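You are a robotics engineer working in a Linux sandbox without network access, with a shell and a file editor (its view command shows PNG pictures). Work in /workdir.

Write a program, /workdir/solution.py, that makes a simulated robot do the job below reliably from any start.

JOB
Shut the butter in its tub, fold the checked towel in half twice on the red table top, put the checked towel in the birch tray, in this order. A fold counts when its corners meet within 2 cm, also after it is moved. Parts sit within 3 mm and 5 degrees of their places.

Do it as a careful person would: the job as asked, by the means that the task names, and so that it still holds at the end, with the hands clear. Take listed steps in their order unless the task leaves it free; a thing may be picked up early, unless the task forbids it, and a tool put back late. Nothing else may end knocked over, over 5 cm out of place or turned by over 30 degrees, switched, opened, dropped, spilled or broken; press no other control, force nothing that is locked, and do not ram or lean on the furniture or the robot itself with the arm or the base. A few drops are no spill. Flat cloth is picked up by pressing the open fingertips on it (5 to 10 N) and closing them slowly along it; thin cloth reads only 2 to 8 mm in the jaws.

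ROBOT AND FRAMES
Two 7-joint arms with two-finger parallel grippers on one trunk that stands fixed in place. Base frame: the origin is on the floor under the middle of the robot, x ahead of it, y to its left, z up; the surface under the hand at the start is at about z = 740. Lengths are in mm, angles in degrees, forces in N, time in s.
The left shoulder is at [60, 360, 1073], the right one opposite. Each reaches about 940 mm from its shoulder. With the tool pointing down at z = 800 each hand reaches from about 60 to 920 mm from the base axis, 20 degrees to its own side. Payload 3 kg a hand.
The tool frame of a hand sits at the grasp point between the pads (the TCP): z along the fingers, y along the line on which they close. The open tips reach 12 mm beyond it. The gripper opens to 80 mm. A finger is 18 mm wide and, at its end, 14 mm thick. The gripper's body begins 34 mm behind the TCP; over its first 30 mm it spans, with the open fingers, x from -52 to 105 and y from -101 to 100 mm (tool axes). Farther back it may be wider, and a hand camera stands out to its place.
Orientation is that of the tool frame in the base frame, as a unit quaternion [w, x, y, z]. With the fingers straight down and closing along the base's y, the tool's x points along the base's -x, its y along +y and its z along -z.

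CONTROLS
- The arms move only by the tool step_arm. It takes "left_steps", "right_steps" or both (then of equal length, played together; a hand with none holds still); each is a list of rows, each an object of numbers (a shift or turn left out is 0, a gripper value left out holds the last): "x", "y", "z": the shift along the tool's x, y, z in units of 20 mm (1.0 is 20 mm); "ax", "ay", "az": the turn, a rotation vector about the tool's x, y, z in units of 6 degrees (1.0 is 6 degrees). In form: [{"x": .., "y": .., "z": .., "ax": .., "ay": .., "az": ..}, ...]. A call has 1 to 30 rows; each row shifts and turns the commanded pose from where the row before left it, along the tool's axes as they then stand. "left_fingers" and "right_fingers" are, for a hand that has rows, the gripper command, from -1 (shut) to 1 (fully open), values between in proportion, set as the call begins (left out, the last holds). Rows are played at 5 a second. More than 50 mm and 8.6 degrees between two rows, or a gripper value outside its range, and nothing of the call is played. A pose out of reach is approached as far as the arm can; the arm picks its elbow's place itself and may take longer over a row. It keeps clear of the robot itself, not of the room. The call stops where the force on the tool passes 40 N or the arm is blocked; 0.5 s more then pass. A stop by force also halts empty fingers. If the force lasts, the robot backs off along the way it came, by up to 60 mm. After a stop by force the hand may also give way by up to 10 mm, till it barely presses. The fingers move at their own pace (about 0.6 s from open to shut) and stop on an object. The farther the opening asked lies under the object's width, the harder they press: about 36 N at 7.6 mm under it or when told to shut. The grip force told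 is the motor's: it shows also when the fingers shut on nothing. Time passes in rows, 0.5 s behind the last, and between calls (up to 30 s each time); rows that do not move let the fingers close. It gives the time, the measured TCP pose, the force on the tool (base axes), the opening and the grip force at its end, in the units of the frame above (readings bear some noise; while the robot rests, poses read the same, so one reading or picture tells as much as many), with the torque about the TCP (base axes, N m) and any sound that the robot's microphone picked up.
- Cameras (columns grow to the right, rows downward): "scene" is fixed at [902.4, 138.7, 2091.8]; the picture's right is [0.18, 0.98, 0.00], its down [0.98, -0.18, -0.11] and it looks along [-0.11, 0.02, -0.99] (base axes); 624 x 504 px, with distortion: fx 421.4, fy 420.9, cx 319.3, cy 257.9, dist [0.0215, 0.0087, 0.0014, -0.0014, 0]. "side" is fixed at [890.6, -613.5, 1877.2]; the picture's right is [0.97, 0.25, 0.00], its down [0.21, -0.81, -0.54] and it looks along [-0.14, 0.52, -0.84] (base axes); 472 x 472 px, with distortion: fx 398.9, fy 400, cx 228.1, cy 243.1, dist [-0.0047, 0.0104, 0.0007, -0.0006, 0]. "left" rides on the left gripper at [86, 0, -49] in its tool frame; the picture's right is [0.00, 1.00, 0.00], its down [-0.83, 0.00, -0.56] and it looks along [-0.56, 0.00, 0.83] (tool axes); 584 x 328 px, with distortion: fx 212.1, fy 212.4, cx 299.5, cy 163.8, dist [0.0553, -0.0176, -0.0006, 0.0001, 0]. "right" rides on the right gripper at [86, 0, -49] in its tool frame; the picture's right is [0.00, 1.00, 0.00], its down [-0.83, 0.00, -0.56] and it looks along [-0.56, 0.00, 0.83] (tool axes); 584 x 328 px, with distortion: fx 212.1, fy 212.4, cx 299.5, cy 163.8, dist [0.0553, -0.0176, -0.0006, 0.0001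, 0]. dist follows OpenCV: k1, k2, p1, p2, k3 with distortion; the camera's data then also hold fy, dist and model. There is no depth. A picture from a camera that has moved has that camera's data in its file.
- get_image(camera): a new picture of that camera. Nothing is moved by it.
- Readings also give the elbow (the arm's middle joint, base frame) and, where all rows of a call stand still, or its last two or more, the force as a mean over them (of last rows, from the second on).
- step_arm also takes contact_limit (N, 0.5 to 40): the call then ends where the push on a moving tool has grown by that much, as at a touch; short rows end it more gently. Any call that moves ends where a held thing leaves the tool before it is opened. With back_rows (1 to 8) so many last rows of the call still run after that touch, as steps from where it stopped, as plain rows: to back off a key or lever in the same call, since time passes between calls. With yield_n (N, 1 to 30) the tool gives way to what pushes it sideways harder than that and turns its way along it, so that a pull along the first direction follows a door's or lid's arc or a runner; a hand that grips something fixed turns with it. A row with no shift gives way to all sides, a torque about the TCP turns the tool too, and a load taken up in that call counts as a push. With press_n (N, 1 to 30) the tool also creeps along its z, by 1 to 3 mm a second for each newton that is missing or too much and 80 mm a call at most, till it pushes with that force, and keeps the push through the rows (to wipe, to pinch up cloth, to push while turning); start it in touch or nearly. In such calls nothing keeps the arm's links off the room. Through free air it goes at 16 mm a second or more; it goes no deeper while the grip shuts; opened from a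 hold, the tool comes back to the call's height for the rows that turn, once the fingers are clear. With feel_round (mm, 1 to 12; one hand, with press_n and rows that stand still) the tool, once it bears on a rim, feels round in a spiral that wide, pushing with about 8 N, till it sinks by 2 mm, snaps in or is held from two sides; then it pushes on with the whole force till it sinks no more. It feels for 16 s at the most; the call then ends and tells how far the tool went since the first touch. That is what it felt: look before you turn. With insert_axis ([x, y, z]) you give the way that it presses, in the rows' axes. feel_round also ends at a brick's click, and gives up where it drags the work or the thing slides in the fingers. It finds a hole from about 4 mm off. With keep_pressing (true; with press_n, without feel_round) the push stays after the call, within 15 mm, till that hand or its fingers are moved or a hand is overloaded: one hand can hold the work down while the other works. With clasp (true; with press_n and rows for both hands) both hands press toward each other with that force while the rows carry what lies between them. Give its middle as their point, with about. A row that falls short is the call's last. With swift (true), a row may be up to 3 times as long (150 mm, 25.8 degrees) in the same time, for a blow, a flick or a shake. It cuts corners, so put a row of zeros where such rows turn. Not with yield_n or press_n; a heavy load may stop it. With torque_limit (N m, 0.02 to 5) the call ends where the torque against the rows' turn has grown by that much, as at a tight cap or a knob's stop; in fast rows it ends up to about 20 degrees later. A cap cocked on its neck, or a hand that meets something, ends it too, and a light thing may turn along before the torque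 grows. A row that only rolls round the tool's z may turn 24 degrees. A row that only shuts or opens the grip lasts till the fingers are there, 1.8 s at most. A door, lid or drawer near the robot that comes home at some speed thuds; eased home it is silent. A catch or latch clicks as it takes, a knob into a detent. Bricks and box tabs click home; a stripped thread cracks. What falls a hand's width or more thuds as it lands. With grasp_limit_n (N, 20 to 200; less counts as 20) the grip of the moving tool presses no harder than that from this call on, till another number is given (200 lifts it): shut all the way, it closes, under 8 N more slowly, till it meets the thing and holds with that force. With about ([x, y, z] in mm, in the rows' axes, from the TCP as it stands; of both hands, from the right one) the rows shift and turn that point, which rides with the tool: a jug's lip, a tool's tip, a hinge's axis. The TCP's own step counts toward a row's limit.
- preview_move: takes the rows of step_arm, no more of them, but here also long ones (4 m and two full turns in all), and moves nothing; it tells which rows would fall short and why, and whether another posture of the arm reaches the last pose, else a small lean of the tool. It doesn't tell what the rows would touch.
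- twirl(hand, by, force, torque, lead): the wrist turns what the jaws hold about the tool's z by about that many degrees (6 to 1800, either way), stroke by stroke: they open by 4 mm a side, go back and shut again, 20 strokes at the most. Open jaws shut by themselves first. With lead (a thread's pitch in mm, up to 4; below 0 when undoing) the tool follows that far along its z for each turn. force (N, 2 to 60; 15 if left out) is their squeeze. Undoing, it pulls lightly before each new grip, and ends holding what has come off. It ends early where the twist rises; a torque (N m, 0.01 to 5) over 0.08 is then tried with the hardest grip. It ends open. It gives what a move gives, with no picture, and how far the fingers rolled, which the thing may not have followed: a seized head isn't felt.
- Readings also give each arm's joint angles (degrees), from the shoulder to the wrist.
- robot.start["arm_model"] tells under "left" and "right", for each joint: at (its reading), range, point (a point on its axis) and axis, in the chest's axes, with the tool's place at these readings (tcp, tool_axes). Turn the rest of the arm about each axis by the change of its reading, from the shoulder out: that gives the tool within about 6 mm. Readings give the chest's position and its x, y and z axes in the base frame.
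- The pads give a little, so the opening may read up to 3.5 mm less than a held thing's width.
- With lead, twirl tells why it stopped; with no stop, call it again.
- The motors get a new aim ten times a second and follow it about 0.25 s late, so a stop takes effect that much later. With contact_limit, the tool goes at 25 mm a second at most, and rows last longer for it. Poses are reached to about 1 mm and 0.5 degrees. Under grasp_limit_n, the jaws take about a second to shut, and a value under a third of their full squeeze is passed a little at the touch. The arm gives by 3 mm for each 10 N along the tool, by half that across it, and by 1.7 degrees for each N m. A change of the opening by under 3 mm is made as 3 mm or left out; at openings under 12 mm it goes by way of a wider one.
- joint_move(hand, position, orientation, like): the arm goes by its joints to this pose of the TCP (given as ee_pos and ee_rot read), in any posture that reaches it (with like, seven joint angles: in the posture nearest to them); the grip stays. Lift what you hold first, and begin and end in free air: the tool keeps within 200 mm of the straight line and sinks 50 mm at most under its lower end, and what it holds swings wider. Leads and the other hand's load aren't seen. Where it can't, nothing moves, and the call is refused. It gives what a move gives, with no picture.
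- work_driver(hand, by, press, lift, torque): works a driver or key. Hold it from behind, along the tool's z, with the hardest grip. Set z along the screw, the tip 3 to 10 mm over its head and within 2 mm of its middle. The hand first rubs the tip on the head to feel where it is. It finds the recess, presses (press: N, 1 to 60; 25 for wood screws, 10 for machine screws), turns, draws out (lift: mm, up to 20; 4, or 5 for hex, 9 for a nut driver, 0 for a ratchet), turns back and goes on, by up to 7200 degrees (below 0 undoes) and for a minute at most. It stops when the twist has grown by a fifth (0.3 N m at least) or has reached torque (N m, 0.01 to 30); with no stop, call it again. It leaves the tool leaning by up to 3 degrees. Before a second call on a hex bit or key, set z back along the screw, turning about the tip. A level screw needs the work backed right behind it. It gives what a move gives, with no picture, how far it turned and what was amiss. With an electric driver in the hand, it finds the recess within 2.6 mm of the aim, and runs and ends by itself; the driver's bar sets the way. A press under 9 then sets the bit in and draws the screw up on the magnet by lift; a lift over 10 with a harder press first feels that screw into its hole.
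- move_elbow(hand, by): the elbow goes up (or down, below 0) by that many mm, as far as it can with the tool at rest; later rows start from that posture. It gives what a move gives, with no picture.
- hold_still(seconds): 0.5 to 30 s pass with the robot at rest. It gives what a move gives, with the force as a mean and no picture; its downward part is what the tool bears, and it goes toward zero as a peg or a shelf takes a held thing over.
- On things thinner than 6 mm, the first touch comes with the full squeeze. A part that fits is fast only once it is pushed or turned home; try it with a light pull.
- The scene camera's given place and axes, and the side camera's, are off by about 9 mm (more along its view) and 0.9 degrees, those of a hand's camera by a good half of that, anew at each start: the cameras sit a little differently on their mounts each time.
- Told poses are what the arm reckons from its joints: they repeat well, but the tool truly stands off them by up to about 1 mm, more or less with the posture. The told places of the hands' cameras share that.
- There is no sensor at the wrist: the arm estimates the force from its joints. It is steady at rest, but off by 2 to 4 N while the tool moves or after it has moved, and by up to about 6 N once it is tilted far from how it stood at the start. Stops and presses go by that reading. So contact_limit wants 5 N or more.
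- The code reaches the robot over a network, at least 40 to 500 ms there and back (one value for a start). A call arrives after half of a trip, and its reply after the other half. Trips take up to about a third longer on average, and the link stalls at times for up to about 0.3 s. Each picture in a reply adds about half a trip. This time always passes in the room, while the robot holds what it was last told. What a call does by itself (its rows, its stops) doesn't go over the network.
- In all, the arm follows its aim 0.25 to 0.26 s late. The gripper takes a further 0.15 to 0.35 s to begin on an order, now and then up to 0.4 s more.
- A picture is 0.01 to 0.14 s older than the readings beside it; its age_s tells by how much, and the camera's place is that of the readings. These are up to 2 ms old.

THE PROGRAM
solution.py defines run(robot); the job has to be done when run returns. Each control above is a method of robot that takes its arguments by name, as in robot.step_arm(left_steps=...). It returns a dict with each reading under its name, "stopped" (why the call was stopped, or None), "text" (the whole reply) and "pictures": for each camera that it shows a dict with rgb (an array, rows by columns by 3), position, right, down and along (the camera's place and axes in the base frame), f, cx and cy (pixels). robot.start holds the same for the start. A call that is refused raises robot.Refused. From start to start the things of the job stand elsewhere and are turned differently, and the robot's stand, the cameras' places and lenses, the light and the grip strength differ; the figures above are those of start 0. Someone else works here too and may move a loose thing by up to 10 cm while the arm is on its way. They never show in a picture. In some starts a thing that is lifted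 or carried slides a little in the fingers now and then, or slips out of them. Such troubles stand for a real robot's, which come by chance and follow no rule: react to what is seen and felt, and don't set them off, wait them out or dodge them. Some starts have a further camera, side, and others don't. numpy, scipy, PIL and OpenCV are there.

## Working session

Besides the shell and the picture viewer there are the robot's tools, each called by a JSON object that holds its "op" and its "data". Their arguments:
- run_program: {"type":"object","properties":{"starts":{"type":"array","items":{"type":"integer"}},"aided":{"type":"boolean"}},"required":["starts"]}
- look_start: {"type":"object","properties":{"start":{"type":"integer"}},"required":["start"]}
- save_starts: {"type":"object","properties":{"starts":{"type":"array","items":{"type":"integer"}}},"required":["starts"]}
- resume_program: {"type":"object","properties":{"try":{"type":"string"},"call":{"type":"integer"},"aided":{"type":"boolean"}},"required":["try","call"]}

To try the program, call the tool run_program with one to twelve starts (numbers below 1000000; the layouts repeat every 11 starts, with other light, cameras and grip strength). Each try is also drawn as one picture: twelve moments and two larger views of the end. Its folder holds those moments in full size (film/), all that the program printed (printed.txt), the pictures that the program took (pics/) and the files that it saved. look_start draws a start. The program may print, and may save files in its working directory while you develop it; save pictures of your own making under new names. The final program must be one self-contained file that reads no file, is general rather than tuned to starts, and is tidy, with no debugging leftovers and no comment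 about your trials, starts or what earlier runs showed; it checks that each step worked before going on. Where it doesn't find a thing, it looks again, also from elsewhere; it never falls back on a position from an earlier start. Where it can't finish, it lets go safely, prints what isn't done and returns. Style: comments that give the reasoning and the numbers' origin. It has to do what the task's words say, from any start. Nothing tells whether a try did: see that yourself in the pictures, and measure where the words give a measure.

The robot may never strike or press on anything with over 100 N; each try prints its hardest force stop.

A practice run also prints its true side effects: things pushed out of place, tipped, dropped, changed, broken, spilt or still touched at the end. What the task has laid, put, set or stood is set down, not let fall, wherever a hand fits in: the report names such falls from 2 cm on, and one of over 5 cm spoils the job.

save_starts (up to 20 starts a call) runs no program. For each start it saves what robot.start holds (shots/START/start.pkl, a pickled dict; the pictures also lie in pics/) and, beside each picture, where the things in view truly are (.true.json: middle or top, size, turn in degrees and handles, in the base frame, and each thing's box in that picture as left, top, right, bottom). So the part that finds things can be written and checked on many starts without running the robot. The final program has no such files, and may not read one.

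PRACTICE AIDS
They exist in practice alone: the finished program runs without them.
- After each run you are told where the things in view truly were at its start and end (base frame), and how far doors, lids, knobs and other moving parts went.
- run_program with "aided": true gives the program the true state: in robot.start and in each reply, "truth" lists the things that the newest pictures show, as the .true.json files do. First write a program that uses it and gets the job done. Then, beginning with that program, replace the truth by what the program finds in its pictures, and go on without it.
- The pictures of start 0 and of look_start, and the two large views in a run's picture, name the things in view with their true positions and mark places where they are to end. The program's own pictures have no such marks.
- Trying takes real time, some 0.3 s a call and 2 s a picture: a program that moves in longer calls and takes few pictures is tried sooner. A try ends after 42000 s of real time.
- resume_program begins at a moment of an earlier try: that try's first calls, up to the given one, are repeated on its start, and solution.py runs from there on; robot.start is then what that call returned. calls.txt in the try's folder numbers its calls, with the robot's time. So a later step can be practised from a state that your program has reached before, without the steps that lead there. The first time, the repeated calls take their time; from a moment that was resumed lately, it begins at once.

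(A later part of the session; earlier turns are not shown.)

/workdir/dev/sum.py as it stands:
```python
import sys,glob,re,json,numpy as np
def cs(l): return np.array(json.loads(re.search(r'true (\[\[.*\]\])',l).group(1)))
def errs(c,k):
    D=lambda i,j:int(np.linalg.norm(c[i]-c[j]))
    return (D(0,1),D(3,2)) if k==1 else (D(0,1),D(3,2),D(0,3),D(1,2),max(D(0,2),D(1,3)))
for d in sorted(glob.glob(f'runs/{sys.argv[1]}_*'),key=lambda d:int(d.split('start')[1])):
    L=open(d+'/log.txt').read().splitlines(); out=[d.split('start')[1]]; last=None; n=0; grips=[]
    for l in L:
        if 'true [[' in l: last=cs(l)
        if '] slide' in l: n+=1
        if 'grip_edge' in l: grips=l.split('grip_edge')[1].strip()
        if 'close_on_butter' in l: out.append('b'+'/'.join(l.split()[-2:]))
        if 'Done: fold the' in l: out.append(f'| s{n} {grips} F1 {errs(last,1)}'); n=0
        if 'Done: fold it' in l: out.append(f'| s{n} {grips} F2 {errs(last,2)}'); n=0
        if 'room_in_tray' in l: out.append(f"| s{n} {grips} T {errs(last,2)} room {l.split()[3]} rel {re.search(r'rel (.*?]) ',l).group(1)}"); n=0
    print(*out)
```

```bash
cd /workdir; python3 dev/sum.py 023; echo; grep -h -B4 "isn't in the tub\|isn't between" runs/023_start{1,21,40}/log.txt | cut -c1-170; echo; grep -h "tray \|Done" runs/023_start21/log.txt | cut -c1-200 | head -20; grep -h -B1 -A2 "0\]*, *\[*[0-9]*.*tr fold2\|missed" runs/023_start3/log.txt | tail -8 | cut -c1-260; grep "passed" -B2 runs/023_start30/log.txt | cut -c1-200
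```

```text
1 b42.2/3.4 | s2 [2.0, 2.0] F1 (7, 6) | s2 [10.9, 2.0] F2 (6, 11, 2, 16, 13) | s2 [5.0] T (6, 12, 4, 20, 15) room 17.9 rel [5.6 7.5]
2 b42.0/5.0 | s2 [1.8, 1.8] F1 (9, 5) | s1 [2.8, 2.8] F2 (7, 7, 5, 13, 12) | s2 [4.5] T (8, 7, 8, 19, 15) room 9.6 rel [-1.5 11.3]
3 b42.1/4.2 | s2 [2.0, 1.8] F1 (11, 3) | s1 [2.7, 2.9] F2 (8, 2, 2, 8, 7) | s2 [4.3] T (10, 4, 5, 8, 8) room 16.8 rel [0.4 8.9]
4 b42.2/3.6 b42.4/4.0 | s2 [1.8, 1.8] F1 (12, 3) | s1 [2.8, 2.8] F2 (9, 3, 7, 8, 10) | s2 [4.8] T (11, 3, 10, 16, 14) room 17.6 rel [1.7 6.9]
21 b43.0/1.6 | s2 [2.1, 1.8] F1 (14, 7) | s1 [3.1, 1.8] F2 (12, 75, 9, 72, 76) | s2 [3.8] T (15, 292, 47, 329, 324) room -46.8 rel [29.7 35. ] | s5 [3.8] T (9, 209, 49, 242, 240) room -67.2 rel [-67.5  43. ] | s0 [3.8] T (9, 209, 49, 242, 240) room -67.1 rel [-67.5  42.9] | s0 [3.8] T (9, 209, 49, 242, 240) room -67.6 rel [-67.4  43.1]
22 b42.0/4.0 | s2 [2.0, 2.0] F1 (8, 6) | s2 [11.5, 9.8] F2 (7, 12, 3, 11, 12)
24 b40.2/16.2 b42.7/3.3 | s2 [1.8, 2.1] F1 (10, 3) | s2 [2.8, 2.8] F2 (5, 7, 9, 10, 14) | s2 [4.9] T (7, 4, 12, 21, 19) room 15.8 rel [-2.6  8.6]
30 b43.2/1.7 | s2 [2.0, 2.0] F1 (10, 2) | s1 [3.4, 2.0] F2 (8, 64, 3, 62, 65) | s2 [4.8] T (9, 7, 3, 17, 11) room 12.2 rel [2.2 9.4]
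34 b42.2/3.8 | s2 [2.0, 2.0] F1 (13, 4) | s2 [2.6, 3.3] F2 (10, 2, 5, 10, 10) | s2 [5.0] T (13, 4, 6, 15, 12) room 15.7 rel [ 6.7 10.2]
40 b42.5/3.7 | s2 [1.8, 1.8] F1 (14, 3) | s1 [2.9, 3.2] F2 (12, 2, 6, 7, 7) | s2 [4.7] T (15, 4, 8, 11, 12) room 17.3 rel [2.3 8.5]

[61 82s] holds_butter True g 3.2 true [  1.5   0.5 -22.9]
[62 82s] tub_below tub [350.7 327.8   0. ] sc 0.67 tilt 0.0 err [-2.2  0.2  0.3] ttilt 0
[71 99s] inspect tub [349.  327.3   0. ] sc 0.63 tilt 0.0 err [-2.9 -0.3  0.3] ttilt 0
[76 104s] inspect butter None true [350.9 327.6  11.7]
[76 104s] PRINT Setback: the butter isn't in the tub.
--
[25 32s] survey [509.7  -2.8 741.1] -0.31 [310.5 -51.5] 0.0 [ 620.9 1012. ] {'left': array([ 4. , -0.4,  3.6, -0.3,  0.3,  0.3]), 'right': array([  3.1,   2.5, -12.3,  -0
[33 43s] inspect tub [340.5 375.5   0. ] sc 0.52 tilt 0.0 err [1.2 0.9 1.1] ttilt 0
[41 50s] inspect butter [ 80.  357.2   8.8] sc 0.56 tilt 0.0 err [ 1.7 -0.   1.9] ttilt 0
[44 54s] in_hand butter [ -4.5   1.  -23. ] true (array([ -1.6,   0.8, -24.7]), 0)
[44 54s] PRINT Setback: the butter isn't between the fingers.
--
[25 43s] survey [508.5   0.5 740.3] 0.05 [309.1 -55.4] 0.0 [ 618.2 1008.6] {'left': array([ 6.1,  3.8,  7.6,  0.1, -0.2, -0.1]), 'right': array([  2. ,  -1.1, -10.6,  -0.
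[33 58s] inspect tub [332.  324.8   0. ] sc 0.53 tilt 0.0 err [0.2 0.6 0.3] ttilt 0
[41 70s] inspect butter [ 64.3 273.7   8.8] sc 0.56 tilt 0.0 err [1.6 0.2 1.1] ttilt 0
[44 76s] in_hand butter [ -4.5   0.2 -23. ] true (array([ -1.6,  -0.6, -24.5]), 0)
[44 76s] PRINT Setback: the butter isn't between the fingers.

[97 116s] PRINT Done: put the butter in the tub.
[128 154s] PRINT Done: shut the tub.
[131 157s] tray None 
[132 157s] tray [ 260.8 -410.5] 2.0 [305.2 235. ] err [-0.8  1.3]
[136 162s] find_towel [270.4   1. ] 0.2 [306.5 458.4] stray 3.2 true [[123, -230, 0], [421, -227, 0], [422, 229, 0], [114, 227, 0]] d01,32 298 307 d03,12 457 456
[145 174s] find_towel [173.9   3. ] 0.7 [319.8 455.4] stray 1.6 true [[21, -229, 0], [338, -220, 0], [327, 232, 0], [11, 227, 0]] d01,32 317 316 d03,12 456 452
[154 186s] find_towel [131.6   4.3] -0.1 [319.8 454.8] stray 1.7 true [[-19, -226, -13], [294, -221, 0], [288, 231, 0], [-26, 229, -10]] d01,32 313 314 d03,12 455 452
[168 208s] find_towel [169.4   6.9] -1.3 [160.4 460.7] stray 1.8 true [[239, -224, 2], [251, -217, 0], [251, 234, 0], [254, 228, 2]] d01,32 14 6 d03,12 452 451
[168 208s] PRINT Done: fold the towel once.
[179 225s] find_towel [197.9   1.4] 88.8 [158.6 455.4] stray 1.5 true [[428, 63, 2], [423, 75, 0], [-23, 80, -16], [-22, 83, -6]] d01,32 13 10 d03,12 450 446
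[193 251s] find_towel [182.1  22. ] 88.0 [158.4 229.3] stray 1.8 true [[300, 89, 2], [295, 100, 0], [224, 87, 8], [299, 80, 3]] d01,32 12 75 d03,12 9 72
[193 251s] PRINT Done: fold it again.
[196 256s] tray None 
[197 256s] tray [ 261.  -410.3] 1.8 [305.7 235. ] err [-0.6  1.5]
[201 260s] find_towel [182.5  22.3] 88.0 [157.9 229.4] stray 1.8 true [[300, 89, 2], [295, 100, 0], [224, 87, 8], [299, 80, 3]] d01,32 12 75 d03,12 9 72
[212 280s] find_towel [161.8 -15.1] 238.5 [158.9 231.8] stray 2.3 true [[26, -18, 2], [25, -30, 0], [96, -55, 8], [31, -13, 3]] d01,32 12 76 d03,12 7 74
[223 295s] find_towel [ 94.7 -15.3] 240.7 [161.  230.1] stray 2.1 true [[-39, -24, -13], [-35, -35, -22], [29, -58, 7], [-36, -18, -4]] d01,32 14 76 d03,12 11 73
[232 315s] tray None 
[240 334s] tray [ 260.5 -412. ] 2.0 [305.7 236.8] err [-1.  -0.2]
[240 334s] room_in_tray -46.8 towel [ 288.9 -376. ] 101.5 [200.4 297.8] tray [ 260.5 -412. ] 2.0 [305.7 236.8] rel [29.7 35. ] true [[159, -489, 11], [167, -501, 5], [365, -238, 0], [159, -444, 26]] d
[165 231s]   tr fold2 [(array([-65.2,  59.5,  63.9]), 76.3), (array([-67. , -55.8,  64.1]), 75.7)] true [[430, 67, 3], [426, 75, 1], [-24, 75, -12], [-26, 73, -7]] d01,32 9 5 d03,12 456 450
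[165 231s] PRINT Setback: the fingers missed the towel's edge.
[170 238s] measure [199.9  -0.3] 89.5 [159.7 455.7] 1.2
[170 238s] find_towel [199.9  -0.3] 89.5 [159.7 455.7] stray 1.2 true [[430, 67, 3], [426, 75, 1], [-24, 75, -12], [-26, 73, -7]] d01,32 9 5 d03,12 456 450
```

```bash
cd /workdir; ls; ls dev; wc -l dev/p[1-4].py dev/dbg.py; ls runs | tail -15
```

```text
dev
pics
runs
shots
solution.py
start0
crop.py
dbg.py
e1.py
e10.py
e11.py
e12.py
e13.py
e14.py
e15.py
e16.py
e17.py
e2.py
e3.py
e4.py
e5.py
e6.py
e7.py
e8.py
e9.py
edge_test.py
gs.py
gs2.py
h10.py
h12.py
lib0.py
m.png
mont.py
mounts.pkl
p1.py
p2.py
p3.py
p4.py
sc0.png
sc12.png
sc16.png
sc4.png
sc8.png
sum.py
t1.py
t2.py
t3.py
t4.py
t5.py
t6.py
tl.py
tl2.py
v1.py
vlib.py
  533 dev/p1.py
  129 dev/p2.py
  342 dev/p3.py
  365 dev/p4.py
   97 dev/dbg.py
 1466 total
021_start20
021_start25
022_start0
022_start20
022_start25
023_start1
023_start2
023_start21
023_start22
023_start24
023_start3
023_start30
023_start34
023_start4
023_start40
```

```bash
cd /workdir; cat dev/p1.py
```

```text
"""Shut the butter in its tub, fold the checked towel twice and lay it in the birch tray.

Lengths are in mm and angles in degrees. Once the table is measured, all places are in its
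frame: x runs away from the robot from the near edge, y to the left, z up from the top.
A hand's pose is (place of the fingertips, tool axes).

The towel is never pinched off the top, because a pinch lifts only the upper layers of a
folded one. It is slid till a strip stands over the near edge, and taken there by its faces.
"""
from collections import namedtuple

import cv2
import numpy as np
from scipy.ndimage import uniform_filter1d
from scipy.optimize import least_squares
from scipy.spatial.transform import Rotation

# The robot, from its description.
HANDS = ('left', 'right')
SIDE = {'left': 1, 'right': -1}
TABLE_HEIGHT = 740.0
TIP = 12.0                                  # the fingertips lie this far beyond the TCP
CAMERA = np.array([86.0, 0.0, -49.0 - TIP])  # a hand's camera, from its fingertips
SHOULDER = np.array([60.0, 360.0, 1073.0])
MOUNT_PLAY = np.array([5, 5, 5, 0.5, 0.5, 0.5])  # how far off a hand camera sits, mm and degrees
REACH, REACH_PER_DEGREE = 785.0, 3.6         # upright, from the shoulder; more for each degree of lean
DOWN = np.diag([-1.0, 1.0, -1.0])           # fingers down, camera on the robot's side
UP = np.array([0.0, 0.0, 1.0])

# The things, measured in pictures. A round thing is known by the circles that show as edges:
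# (radius, height over its foot, half, step). The half is the one turned to the camera, the
# other one, or both; the step says whether the brighter side lies inside or outside, and
# PLAIN that no edge may show there. `face` is (radius, height) of a ring of its own colour.
NEAR, FAR, BOTH = 1, -1, 0
INSIDE, OUTSIDE, PLAIN = 1, -1, 0
Shape = namedtuple('Shape', 'name colour sure face circles')
TUB = Shape('tub', 'wood', 0.3, (44, 60),  # the rim, then two dark hoops
            [(41, 60, BOTH, OUTSIDE), (47, 60, FAR, INSIDE),
             (47.5, 52, NEAR, INSIDE), (47.5, 44, NEAR, OUTSIDE),
             (47.2, 14, NEAR, INSIDE), (47.0, 6, NEAR, OUTSIDE)])
LID = Shape('lid', 'wood', 0.45, (36, 15),
            [(48, 8, NEAR, INSIDE), (47.7, 15, FAR, INSIDE), (39, 15, BOTH, PLAIN)])
HELD_LID = LID._replace(sure=0.3, face=None, circles=LID.circles[:1])  # the knob hides the far half
BUTTER = Shape('butter', 'butter', 0.2, (13, 36),
               [(21.7, 35.5, FAR, INSIDE), (22.5, 0.5, NEAR, INSIDE)])
BUTTER_WIDTH, BUTTER_HEIGHT = 45.0, 36.0
TUB_HEIGHT, TUB_FLOOR = 60.0, 12.0
LID_DISC, LID_SEAT, KNOB_WIDTH = 15.0, 53.0, 27.0
TRAY_SIZE, TRAY_RIM, TRAY_FLOOR, TRAY_WALL = np.array([305.0, 235.0]), 28.0, 5.0, 6.5

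# How the work is done.
CLEAR, LOOKOUT = 110.0, 280.0
MOST_LEAN = 8.0
LID_OPENING = 52.0
OVERHANG, GRIP_X, FLAT_LEAN = 30.0, -6.0, 70.0
SLANT = 30.0
LANDING = np.array([3.0, 7.0, 0.0])
TRIES = 6

Load = namedtuple('Load', 'name is_held put_back')
Round = namedtuple('Round', 'foot axis score')
Rect = namedtuple('Rect', 'centre angle size')  # size: along the angle, and across it


class Setback(Exception):
    """A step went wrong, and may be tried again after a new look."""


class Failed(Exception):
    """The job can't be finished."""


# ---------------------------------------------------------------------------- geometry

def unit(vector):
    return vector / (np.linalg.norm(vector, axis=-1, keepdims=True) + 1e-12)


def wrap(angle, period=360.0):
    return (angle + period / 2) % period - period / 2


def bearing(vector):
    return float(np.degrees(np.arctan2(vector[1], vector[0])))


def toward(angle):
    return np.array([np.cos(np.radians(angle)), np.sin(np.radians(angle))])


def at(place, z):
    return np.array([place[0], place[1], z], float)


def turn(axis, angle):
    return Rotation.from_euler(axis, angle, degrees=True).as_matrix()


def swing(tilt):
    """The turn by two angles about the level axes x and y."""
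    return Rotation.from_rotvec(np.radians([tilt[0], tilt[1], 0.0])).as_matrix()


def facing(yaw=0.0, lean=0.0, heading=0.0, roll=0.0):
    """Tool axes: fingers down and turned by yaw, then their tips swung out along heading."""
    return turn('z', heading) @ turn('y', -lean) @ turn('x', roll) @ turn('z', yaw - heading) @ DOWN


def slope(axis):
    return float(np.degrees(np.arccos(np.clip(axis[2], -1, 1))))


def tilt_of(axis):
    """The two angles of the swing that takes the vertical to this axis."""
    return unit(np.cross(UP, axis))[:2] * slope(axis)


def apart(one, other):
    """The distance between two places, seen from above."""
    return float(np.linalg.norm(np.subtract(one[:2], other[:2])))


def grid(low, high, step, z):
    x, y = np.meshgrid(np.arange(low[0], high[0], step), np.arange(low[1], high[1], step),
                       indexing='ij')
    return np.stack([x, y, np.full_like(x, z)], -1)


def rect_axes(rect):
    return np.array([toward(rect.angle), toward(rect.angle + 90)])


def corners(rect):
    signs = np.array([[1, 1], [-1, 1], [-1, -1], [1, -1]])
    return rect.centre + (signs * rect.size / 2) @ rect_axes(rect)


def margin(rect, points):
    """How far inside the rectangle each point lies; below 0 outside it."""
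    return (rect.size / 2 - np.abs((points[..., :2] - rect.centre) @ rect_axes(rect).T)).min(-1)


def enclosing(points):
    centre, size, angle = cv2.minAreaRect(points[:, :2].astype(np.float32))
    return Rect(np.array(centre), angle, np.array(size))


def aligned(rect, angle):
    """The same rectangle, told along the side that lies nearest to angle."""
    quarters = round(wrap(angle - rect.angle) / 90)
    return Rect(rect.centre, angle + wrap(rect.angle - angle, 90),
                rect.size[::-1] if quarters % 2 else rect.size)


def grown(mask, pixels):
    """The mask widened by so many pixels, or narrowed if that is below 0."""
    disc = cv2.getStructuringElement(cv2.MORPH_ELLIPSE, (2 * abs(pixels) + 1,) * 2)
    change = cv2.dilate if pixels > 0 else cv2.erode
    return change(mask.astype(np.uint8), disc, borderValue=0) > 0


def best_blob(mask, weight):
    """The connected part of the mask that holds the most weight; empty if none holds any."""
    count, labels = cv2.connectedComponents(mask.astype(np.uint8))
    sums = np.bincount(labels.ravel(), (weight * mask).ravel(), count)
    return (labels == sums.argmax()) & mask & (sums.max() > 0)


# ---------------------------------------------------------------------------- pictures

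class View:
    """A hand camera's picture, with its colours sorted and its place in the table's frame."""

    def __init__(self, picture, frame, mount, hand_pose, opening):
        origin, axes = frame
        camera_axes = np.column_stack([picture[key] for key in ('right', 'down', 'along')])
        self.told = (np.asarray(picture['position']) - origin) @ axes, axes.T @ camera_axes
        self.focal = np.array([picture['f'], picture.get('fy', picture['f'])])
        self.middle = np.array([picture['cx'], picture['cy']])
        self.distortion = picture.get('dist', np.zeros(5))
        self.remount(np.zeros(6) if mount is None else mount)
        self._sort_colours(picture['rgb'].astype(np.float32))
        self.free = np.zeros(picture['rgb'].shape[:2], np.float32)
        self.free[2:-2, 2:-2] = 1
        # Till the camera's mount is known, the fingers may show 10 mm off their told place.
        self._hide_fingers(hand_pose, opening, 12.0 if mount is None else 2.5)

    def remount(self, mount):
        place, axes = self.told
        self.place = place + axes @ mount[:3]
        self.axes = axes @ Rotation.from_rotvec(np.radians(mount[3:])).as_matrix()

    def _sort_colours(self, rgb):
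        # Log ratios (green to red, blue to green) don't change in shadow. They are about
        # (-0.52, -0.10) for the table, (-0.27, -0.44) for wood, (-0.10, -0.52) for butter,
        # (-0.05, -0.08) for the towel's white and (0.13, 0.26) for its blue. The table,
        # which is always in view, serves to take the camera's colour cast out.
        logs = np.log(cv2.GaussianBlur(rgb, (0, 0), 0.7) + 4)
        green, blue = logs[..., 1] - logs[..., 0], logs[..., 2] - logs[..., 1]
        reddish = (np.abs(green + 0.53) < 0.16) & (np.abs(blue + 0.08) < 0.18)
        if reddish.mean() > 0.03:
            green = green - np.median(green[reddish]) - 0.52
            blue = blue - np.median(blue[reddish]) - 0.10

        def over(value, limit, width=0.12):
            return np.clip((value - limit) / width + 0.5, 0, 1)

        yellow = green - blue / 2  # 0.16 for butter, 0 or less for all else
        table = over(-green, 0.34) * over(green, -0.8) * over(blue, -0.27)
        # The first six run from 0 to 1. The last two step by about 1 at a thing's edge.
        self.layers = {
            'table': table,
            'room': 1 - table,
            'cloth': over(green, -0.27) * over(blue, -0.27),
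            'blue': over(blue, 0.1) * over(green, -0.02),
            'wood': over(green, -0.45) * over(-green, 0.12) * over(-blue, 0.27),
            'butter': over(yellow, 0.06) * over(-blue, 0.3),
            'checks': rgb[..., 0],
            'yellow': yellow / 0.25,
            'pale': (logs[..., 1] + 1.5 * green) / 0.7}

    def _hide_fingers(self, hand_pose, opening, play):
        # Each finger is a pad 18 by 14 mm, on a shank that runs back and outward.
        tip, axes = hand_pose
        pad = [(-play, play), (14 + play, play), (-play, -24), (18 + play, -24)]
        shank = [(-play, -12), (14 + play, -4), (8 - play, -60), (62 + play, -46)]
        for side in (1, -1):
            for part in (pad, shank):
                self.hide(np.array([tip + axes @ [x, side * (opening / 2 + y), z]
                                    for y, z in part for x in (-9 - play, 9 + play)]))

    def hide(self, points):
        """Leave out what lies behind the convex body that the points span."""
        outline = cv2.convexHull(np.round(self.pixels(points)).astype(np.int32))
        cv2.fillConvexPoly(self.free, outline, 0)

    def pixels(self, points):
        x, y, depth = np.moveaxis((points - self.place) @ self.axes, -1, 0)
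        depth = np.maximum(depth, 1e-3)
        # The lens model folds back far outside the picture, so rays are cut off just outside.
        x, y = np.clip(x / depth, -1.7, 1.7), np.clip(y / depth, -1.1, 1.1)
        k1, k2, p1, p2, k3 = self.distortion
        r = x * x + y * y
        gain = 1 + r * (k1 + r * (k2 + r * k3))
        return self.middle + self.focal * np.stack(
            [x * gain + 2 * p1 * x * y + p2 * (r + 2 * x * x),
             y * gain + p1 * (r + 2 * y * y) + 2 * p2 * x * y], -1)

    def sample(self, points, *names):
        """Where the points (rows by columns by 3) can be seen, and the named layers there."""
        pixels = self.pixels(points).astype(np.float32)
        free, *values = [cv2.remap(layer, pixels, None, cv2.INTER_LINEAR)
                         for layer in [self.free] + [self.layers[name] for name in names]]
        return [free > 0.99] + values


def merged(views, points, *names):
    """Masks over a grid of points, each point taken from the camera most nearly above it."""
    nearest = np.full(points.shape[:2], np.inf)
    masks = np.zeros((len(names),) + nearest.shape, bool)
    for view in views:
        free, *values = view.sample(points, *names)
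        slant = np.linalg.norm(points[..., :2] - view.place[:2], axis=-1) / view.place[2]
        better = free & (slant < nearest)
        nearest[better] = slant[better]
        masks[:, better] = np.array(values)[:, better] > 0.5
    return masks


# ---------------------------------------------------------------------------- calibration

def calibrate(views, towel):
    """The error of one camera's mount, from views of the open towel at several yaws.

    With the right mount all views put each check in the same place. The checks repeat, so
    the towel's outline is brought to agree first, and the checks only after that.
    """
    low, high = corners(towel).min(0) - 40, corners(towel).max(0) + 40
    mount = _agree_on_outline(views, grid(low, high, 5.0, 1.0))
    for view in views:
        view.remount(mount)
    rays, known = _match_checks(views, grid(low, high, 1.0, 1.0))
    if len(rays) < 30:
        raise Setback('too little of the towel shows to adjust the cameras')

    def misfit(trial):
        for view in views:
            view.remount(trial)
        places = np.array([view.place for view in views])
        lines = np.einsum('kab,nkb->nka', np.array([view.axes for view in views]), rays)
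        across = (np.eye(3) - lines[..., None] * lines[..., None, :]) * known[..., None, None]
        spots = np.linalg.solve(across.sum(1), np.einsum('nkab,kb->na', across, places)[..., None])
        misses = np.einsum('nkab,nkb->nka', across, spots[:, None, :, 0] - places)[known]
        # Rays meet within some 0.4 mm. Flat cloth lies 1.5 mm high; creases drop out as outliers.
        return np.r_[misses.ravel() / 0.4, spots[:, 2, 0] - 1.5, trial / MOUNT_PLAY]

    mount = least_squares(misfit, mount, loss='cauchy', x_scale=MOUNT_PLAY).x
    if np.median(np.abs(misfit(mount))) > 1:
        raise Setback('the views of the towel disagree')
    return mount


def _agree_on_outline(views, points):
    seen = np.array([grown(view.sample(points)[0], -4) for view in views])

    def misfit(trial):
        for view in views:
            view.remount(trial)
        maps = seen * [cv2.GaussianBlur(view.sample(points, 'cloth')[1], (0, 0), 1.5)
                       for view in views]
        mean = maps.sum(0) / np.maximum(seen.sum(0), 1)
        return np.r_[(maps - mean)[seen], 0.3 * trial / MOUNT_PLAY]

    mount = np.zeros(6)
    for _ in range(6):
        slopes = np.column_stack([(misfit(mount + 0.2 * step) - misfit(mount - 0.2 * step)) / 0.4
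                                  for step in np.diag(MOUNT_PLAY)])
        mount = mount - MOUNT_PLAY * np.linalg.lstsq(slopes, misfit(mount), rcond=None)[0]
    return mount


def _match_checks(views, points):
    """Rays (in camera axes) to spots of the pattern that three or more views show."""
    half, reach = 20, 7  # a patch spans one 35 mm check; the search stays within a quarter
    plans = [view.sample(points, 'checks') for view in views]
    window = np.ones((2 * (half + reach) + 1,) * 2, np.uint8)
    seen = [cv2.erode(free.astype(np.uint8), window, borderValue=0) for free, _ in plans]

    def cut(k, i, j, size):
        return plans[k][1][i - size:i + size + 1, j - size:j + size + 1]

    def peak(before, top, after):
        return (before - after) / (2 * (before - 2 * top + after) - 1e-9)

    rays, known = [], []
    for i in range(40, points.shape[0] - 39, half):
        for j in range(40, points.shape[1] - 39, half):
            showing = sorted((k for k in range(len(views)) if seen[k][i, j]),
                             key=lambda k: np.linalg.norm(views[k].place - points[i, j]))
            found = {}
            for k in showing:
                fit = cv2.matchTemplate(cut(k, i, j, half + reach), cut(showing[0], i, j, half),
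                                        cv2.TM_CCOEFF_NORMED)
                a, b = np.unravel_index(fit.argmax(), fit.shape)
                if fit[a, b] > 0.85 and 0 < a < 2 * reach and 0 < b < 2 * reach:
                    shift = [a + peak(*fit[a - 1:a + 2, b]), b + peak(*fit[a, b - 1:b + 2]), reach]
                    found[k] = unit(points[i, j] + shift - reach - views[k].place) @ views[k].axes
            if len(found) >= 3:
                rays.append([found.get(k, UP) for k in range(len(views))])
                known.append([k in found for k in range(len(views))])
    return np.array(rays), np.array(known)


# ---------------------------------------------------------------------------- round things

def rings(tilts, count):
    """For each tilt the thing's axis, and count directions round that axis."""
    turns = Rotation.from_rotvec(np.radians(np.c_[tilts, np.zeros(len(tilts))])).as_matrix()
    angles = np.linspace(0, 2 * np.pi, count, endpoint=False)
    spokes = np.c_[np.cos(angles), np.sin(angles), np.zeros(count)]
    return turns[:, None, :, 2], np.einsum('nab,kb->nka', turns, spokes)


def edge_score(views, shape, poses, blur, count):
    """How well the shape's circles lie on edges: up to 1, for rows of (x, y, z, two tilts)."""
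    axis, spokes = rings(poses[:, 3:], count)
    # Wood is told from its ground by brightness, butter from its wooden board by colour.
    layer = 'pale' if shape.colour == 'wood' else 'yellow'
    total, seen, due, flaws = np.zeros((4, len(poses)))
    for view in views:
        for radius, height, half, step in shape.circles:
            points = poses[:, None, :3] + axis * height + spokes * radius
            sight = view.place - points
            shown = half * (spokes * sight).sum(-1) >= 0
            pixel = np.linalg.norm(sight, axis=-1, keepdims=True) / view.focal[0]
            span = spokes * (5.0 if step == PLAIN else np.maximum(1.3 * pixel, blur))
            free_in, inner = view.sample(points - span, layer)
            free_out, outer = view.sample(points + span, layer)
            free = shown & free_in & free_out
            edge = np.tanh(inner - outer) * free
            if step == PLAIN:
                flaws += np.abs(edge).sum(1)
            else:
                total += step * edge.sum(1)
                seen += free.sum(1)
                due += shown.sum(1)
    # A thing may be half hidden, but a short piece of a curve proves nothing.
    return (total - flaws) / np.maximum(seen, np.maximum(0.55 * due, 0.3 * count * len(views)))


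def match(view, shape, thing):
    return edge_score([view], shape, np.r_[thing.foot, tilt_of(thing.axis)][None], 1.0, 60)[0]


def fit_round(views, shape, foot, free=2, step=2.0):
    """The best pose near the given one; free is 2 (x, y), 3 (and z) or 5 (and the tilts)."""
    pose = np.r_[foot, 0.0, 0.0]
    # Height and place trade off along the line of sight, so height is varied along that line.
    moves = np.diag([1, 1, 1, 1.5, 1.5])
    moves[2, :3] = 1.5 * unit(views[0].place - foot)
    lattice = np.array(np.meshgrid(*[(0, -1, 1)] * free)).reshape(free, -1).T @ moves[:free]
    while step > 0.2:
        for _ in range(12):
            scores = edge_score(views, shape, pose + step * lattice, step, 60)
            pose = pose + step * lattice[scores.argmax()]
            if scores.argmax() == 0:
                break
        step /= 2
    return Round(pose[:3], swing(pose[3:])[:, 2], float(scores.max()))


def find_round(views, shape, low, high, heights=(0.0,), free=2):
    """The best match for the shape between two corners on the table, or None."""
    found = []
    for z in heights:
        feet = grid(low, high, 2.0, z)
        if shape.face:
            radius, height = shape.face
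            spokes = rings(np.zeros((1, 2)), 8)[1][0]
            votes = sum(merged(views, feet + spoke * radius + UP * height, shape.colour)[0]
                        .astype(int) for spoke in spokes)
            feet = feet[votes >= 4]
        poses = np.pad(feet.reshape(-1, 3), ((0, 0), (0, 2)))
        if not len(poses):
            continue
        scores = np.concatenate([edge_score(views, shape, part, 2.0, 24)
                                 for part in np.array_split(poses, len(poses) // 8000 + 1)])
        for _ in range(2 if shape.face else 6):
            foot = poses[scores.argmax(), :3]
            found.append(fit_round(views, shape, foot, free))
            scores[np.linalg.norm(poses[:, :3] - foot, axis=1) < 15] = -1
    return max(found, key=lambda thing: thing.score, default=None)


# ---------------------------------------------------------------------------- rectangles

def border(views, rect, height, colour, grounds, reach):
    """Where the colour meets its ground near the rectangle: rows of (x, y, side, trust).

    What hangs over the near edge is left out, as its height isn't known.
    """
    half = 8  # samples; a border needs 8 mm of each colour, as colours blur over 2 to 3 pixels
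    across = np.arange(-reach - 8, reach + 8.1, 0.5)
    found = [np.zeros((0, 4))]
    for side in range(4):
        depth, length = np.roll(rect.size, side)
        normal, tangent = toward(rect.angle + 90 * side), toward(rect.angle + 90 * side + 90)
        along = np.arange(8 - length / 2, max(length / 2 - 8, 1), 4.0)
        lines = rect.centre + along[:, None, None] * tangent + np.outer(depth / 2 + across, normal)
        on_side = []
        for view in views:
            # A camera outside of this side sees the thing's foot against the table, else its top.
            outside = (view.place[:2] - rect.centre) @ normal - depth / 2
            points = np.dstack([lines, np.full(lines.shape[:2], 0.0 if outside > 0 else height)])
            free, inner, *outer = view.sample(points, colour, *grounds)
            inner, outer = (uniform_filter1d(layer * free, 2 * half) for layer in (inner, sum(outer)))
            steps = inner[:, :-2 * half] * outer[:, 2 * half:]
            trust = 1 / np.hypot(1, (height / 2 + 2) * outside / view.place[2])
            on_side += [(*line[step.argmax() + half], side, trust)
                        for line, step in zip(lines, steps)
                        if step.max() > 0.6 and line[step.argmax() + half, 0] > 4]
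        if len(on_side) > len(along) / 5:
            found.append(on_side)
    return np.vstack(found)


def fit_rect(views, guess, size, height, colour, grounds, reach=15):
    """The rectangle through a thing's border, and how far the border strays from it.

    Where only one of two opposite sides shows, the given size places the other.
    """
    rect = guess
    for reach in (reach, max(reach // 2, 12)):
        found = border(views, rect, height, colour, grounds, reach)
        sides = found[:, 2].astype(int)
        if len(set(sides % 2)) < 2:
            return None, np.inf

        def gaps(p):
            normals = toward(p[2] + 90 * sides).T
            return ((found[:, :2] - p[:2]) * normals).sum(1) - p[3:][sides % 2] / 2

        p = least_squares(lambda p: np.r_[gaps(p) * found[:, 3], 0.2 * (p[3:] - size)],
                          np.r_[rect.centre, rect.angle, rect.size], loss='soft_l1').x
        rect = Rect(p[:2], p[2], p[3:])
    return rect, float(np.percentile(np.abs(gaps(p) * found[:, 3]), 95))


def find_table(views):
    """The red top, roughly, in the base frame; and the barest spot on it within easy reach."""
    points = grid((250, -900), (1400, 900), 5.0, 0.0)
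    red = merged(views, points, 'table')[0]
    # It is closed over the joints between its boards. Only patches over 40 mm wide count toward
    # its outline, which drops the small red things that show behind its edges.
    top = best_blob(grown(red, 3), 1) & grown(grown(red, -4), 4)
    if top.sum() < 2000:  # cells, a twelfth of the top
        return None, None
    room = cv2.distanceTransform(top.astype(np.uint8), cv2.DIST_L2, 5)
    room[(points[..., 0] > 780) | (np.abs(points[..., 1]) > 450)] = 0
    return aligned(enclosing(points[top]), 0), points.reshape(-1, 3)[room.argmax()]


def table_grid(table, step, z):
    points = grid(corners(table).min(0), corners(table).max(0), step, z)
    return points, margin(table, points) > 5


def find_towel(views, table, angle):
    """The rectangle round as much of the towel as lies on the table, or None."""
    points, on_table = table_grid(table, 3.0, 2.0)
    cloth, blue = merged(views, points, 'cloth', 'blue')
    towel = best_blob(grown(grown(cloth & on_table, -2), 2), blue)
    return aligned(enclosing(points[towel]), angle) if towel.sum() > 1000 else None


def find_tray(views, table):
    """The tray, told along its length, or None. It may be partly hidden or filled."""
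    step = 5.0
    points, on_table = table_grid(table, step, TRAY_RIM / 2)
    wood, red = merged(views, points, 'wood', 'table') & on_table
    stencil = grid((-225, -225), (226, 226), step, 0)
    best, guess = 500, None  # cells; the tub's lid and the board score under 300
    for angle in range(-90, 90, 4):
        inside = margin(Rect(np.zeros(2), angle, TRAY_SIZE), stencil)
        kernel = np.sign(inside) * (np.abs(inside - 5) < 35)
        scores = cv2.filter2D(wood - red.astype(float), -1, kernel, borderType=cv2.BORDER_CONSTANT)
        if scores.max() > best:
            best = scores.max()
            guess = Rect(points.reshape(-1, 3)[scores.argmax(), :2], angle, TRAY_SIZE)
    if guess is None:
        return None
    tray, stray = fit_rect(views, guess, TRAY_SIZE, TRAY_RIM, 'wood', ['table'], 20)
    return tray if stray < 6 and np.abs(tray.size - TRAY_SIZE).max() < 15 else None
```

```bash
cd /workdir; cat dev/p2.py
```

```text
# ---------------------------------------------------------------------------- arms

class Arms:
    """The two hands: their poses in the table's frame, their moves and their cameras."""

    def __init__(self, robot):
        self.robot, self.reading = robot, robot.start
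        self.frame = UP * TABLE_HEIGHT, np.eye(3)
        self.mounts = dict.fromkeys(HANDS)
        self.load = None

    def pose(self, hand):
        origin, axes = self.frame
        tool = Rotation.from_quat(np.roll(self.reading[f'{hand}_ee_rot'], -1)).as_matrix()
        return (self.reading[f'{hand}_ee_pos'] + TIP * tool[:, 2] - origin) @ axes, axes.T @ tool

    def tip(self, hand):
        return self.pose(hand)[0]

    def opening(self, hand):
        return self.reading[f'{hand}_grip_width']

    def squeeze(self, hand):
        return self.reading[f'{hand}_gripper_force']

    def shoulder(self, hand):
        origin, axes = self.frame
        return (SHOULDER * [1, SIDE[hand], 1] - origin) @ axes

    def lean_for(self, hand, place):
        """The lean, and its heading, that bring a place on the table within reach."""
        line = (np.asarray(place[:2]) - self.shoulder(hand)[:2])
        return max(0.0, (np.linalg.norm(line) - REACH) / REACH_PER_DEGREE), bearing(line)

    def reaching(self, hand, place, yaw=0.0):
        """The pose at a place with the fingers as nearly upright as the arm allows."""
        return place, facing(yaw, *self.lean_for(hand, place))

    def look(self, *hands):
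        return [View(self.robot.get_image(camera=hand)['pictures'][hand], self.frame,
                     self.mounts[hand], self.pose(hand), self.opening(hand)) for hand in hands]

    def _play(self, rows, opening, **options):
        for hand in rows:
            options[f'{hand}_steps'] = rows[hand]
            if opening is not None:
                options[f'{hand}_fingers'] = float(np.clip(opening / 40 - 1, -1, 1))
        self.reading = self.robot.step_arm(**options)
        return self.reading['stopped']

    def stay(self, hands, rows, opening=None, **options):
        """Let rows pass at rest, while the fingers move or the tools press down."""
        self._play({hand: [{}] * rows for hand in hands}, opening, **options)

    def _paths(self, ways, step, turning):
        """Poses in even steps along the ways, the hands keeping time with each other."""
        def numbers(hand, pose):
            # Yaw is counted from the middle of the wrist's range, so no turn runs into its stop.
            tilt, middle = tilt_of(-pose[1][:, 2]), -55 * SIDE[hand]
            yaw = bearing(-(swing(tilt).T @ pose[1])[:, 0])
            return np.r_[pose[0], tilt, middle + wrap(yaw - middle)]

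        marks = np.array([[numbers(hand, pose) for pose in [self.pose(hand)] + way]
                          for hand, way in ways.items()]).swapaxes(0, 1)
        path = [marks[0]]
        for start, end in zip(marks, marks[1:]):
            change = end - start
            shifts = np.linalg.norm(change[:, :3], axis=1) / step
            turns = (np.linalg.norm(change[:, 3:5], axis=1) + np.abs(change[:, 5])) / turning
            path += list(np.linspace(start, end, int(max(*shifts, *turns)) + 2)[1:])
        path.append(path[-1])  # a row at rest, so that a picture taken next is a still one
        return {hand: [(p[k, :3], swing(p[k, 3:5]) @ facing(p[k, 5])) for p in path]
                for k, hand in enumerate(ways)}

    @staticmethod
    def _row(start, end):
        shift = (end[0] - start[0] - TIP * (end[1] - start[1])[:, 2]) @ start[1] / 20
        twist = np.degrees(Rotation.from_matrix(start[1].T @ end[1]).as_rotvec()) / 6
        return dict(zip(('x', 'y', 'z', 'ax', 'ay', 'az'), map(float, [*shift, *twist])))

    def go(self, ways, opening=None, step=40.0, turning=8.0, **options):
        """Move hands together, each through its list of poses. True if a touch ended it."""
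        paths = self._paths(ways, step, turning)
        rows = {hand: list(map(self._row, path, path[1:])) for hand, path in paths.items()}
        lead = next(iter(ways))
        for first in range(0, len(rows[lead]), 30):
            stop = self._play({hand: rows[hand][first:first + 30] for hand in ways},
                              opening, **options)
            if not stop:
                continue
            if 'left the tool' not in stop:
                if 'contact_limit' in options:
                    return True
                raise Setback(f'a move was stopped: {stop}')
            # A light grip can seem lost when it isn't; then the rest of the way is gone on with.
            self.check_load()
            gaps = [np.linalg.norm(tip - self.tip(lead)) for tip, _ in paths[lead][:-1]]
            rest = {hand: path[np.argmin(gaps) + 1:] for hand, path in paths.items()}
            return self.go(rest, opening, step, turning, **options)
        return False

    def move(self, hand, *poses, **options):
        return self.go({hand: list(poses)}, **options)

    def settle(self, hand, pose, **options):
        """Go to a pose exactly. The first move after a touch ends some mm off, the next doesn't."""
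        for _ in range(3):
            self.move(hand, pose, **options)
            miss = np.linalg.norm(self.tip(hand) - pose[0])
            if miss < 1.2:
                break
        if miss > 4:
            raise Setback(f'the {hand} hand fell {miss:.0f} mm short of its place')

    def lower(self, hand, place, axes):
        """Go on slowly, and stop at a touch. The force reading wanders by up to 4 N."""
        return self.move(hand, (place, axes), contact_limit=6)

    def rise(self, hands, z, **options):
        """Lift the hands straight up, to this height at least."""
        self.go({hand: [(at(self.tip(hand), max(z, self.tip(hand)[2])), self.pose(hand)[1])]
                 for hand in hands}, **options)

    def check_load(self):
        if self.load and not self.load.is_held():
            name, self.load = self.load.name, None
            raise Setback(f'the {name} slipped out of the fingers')
```

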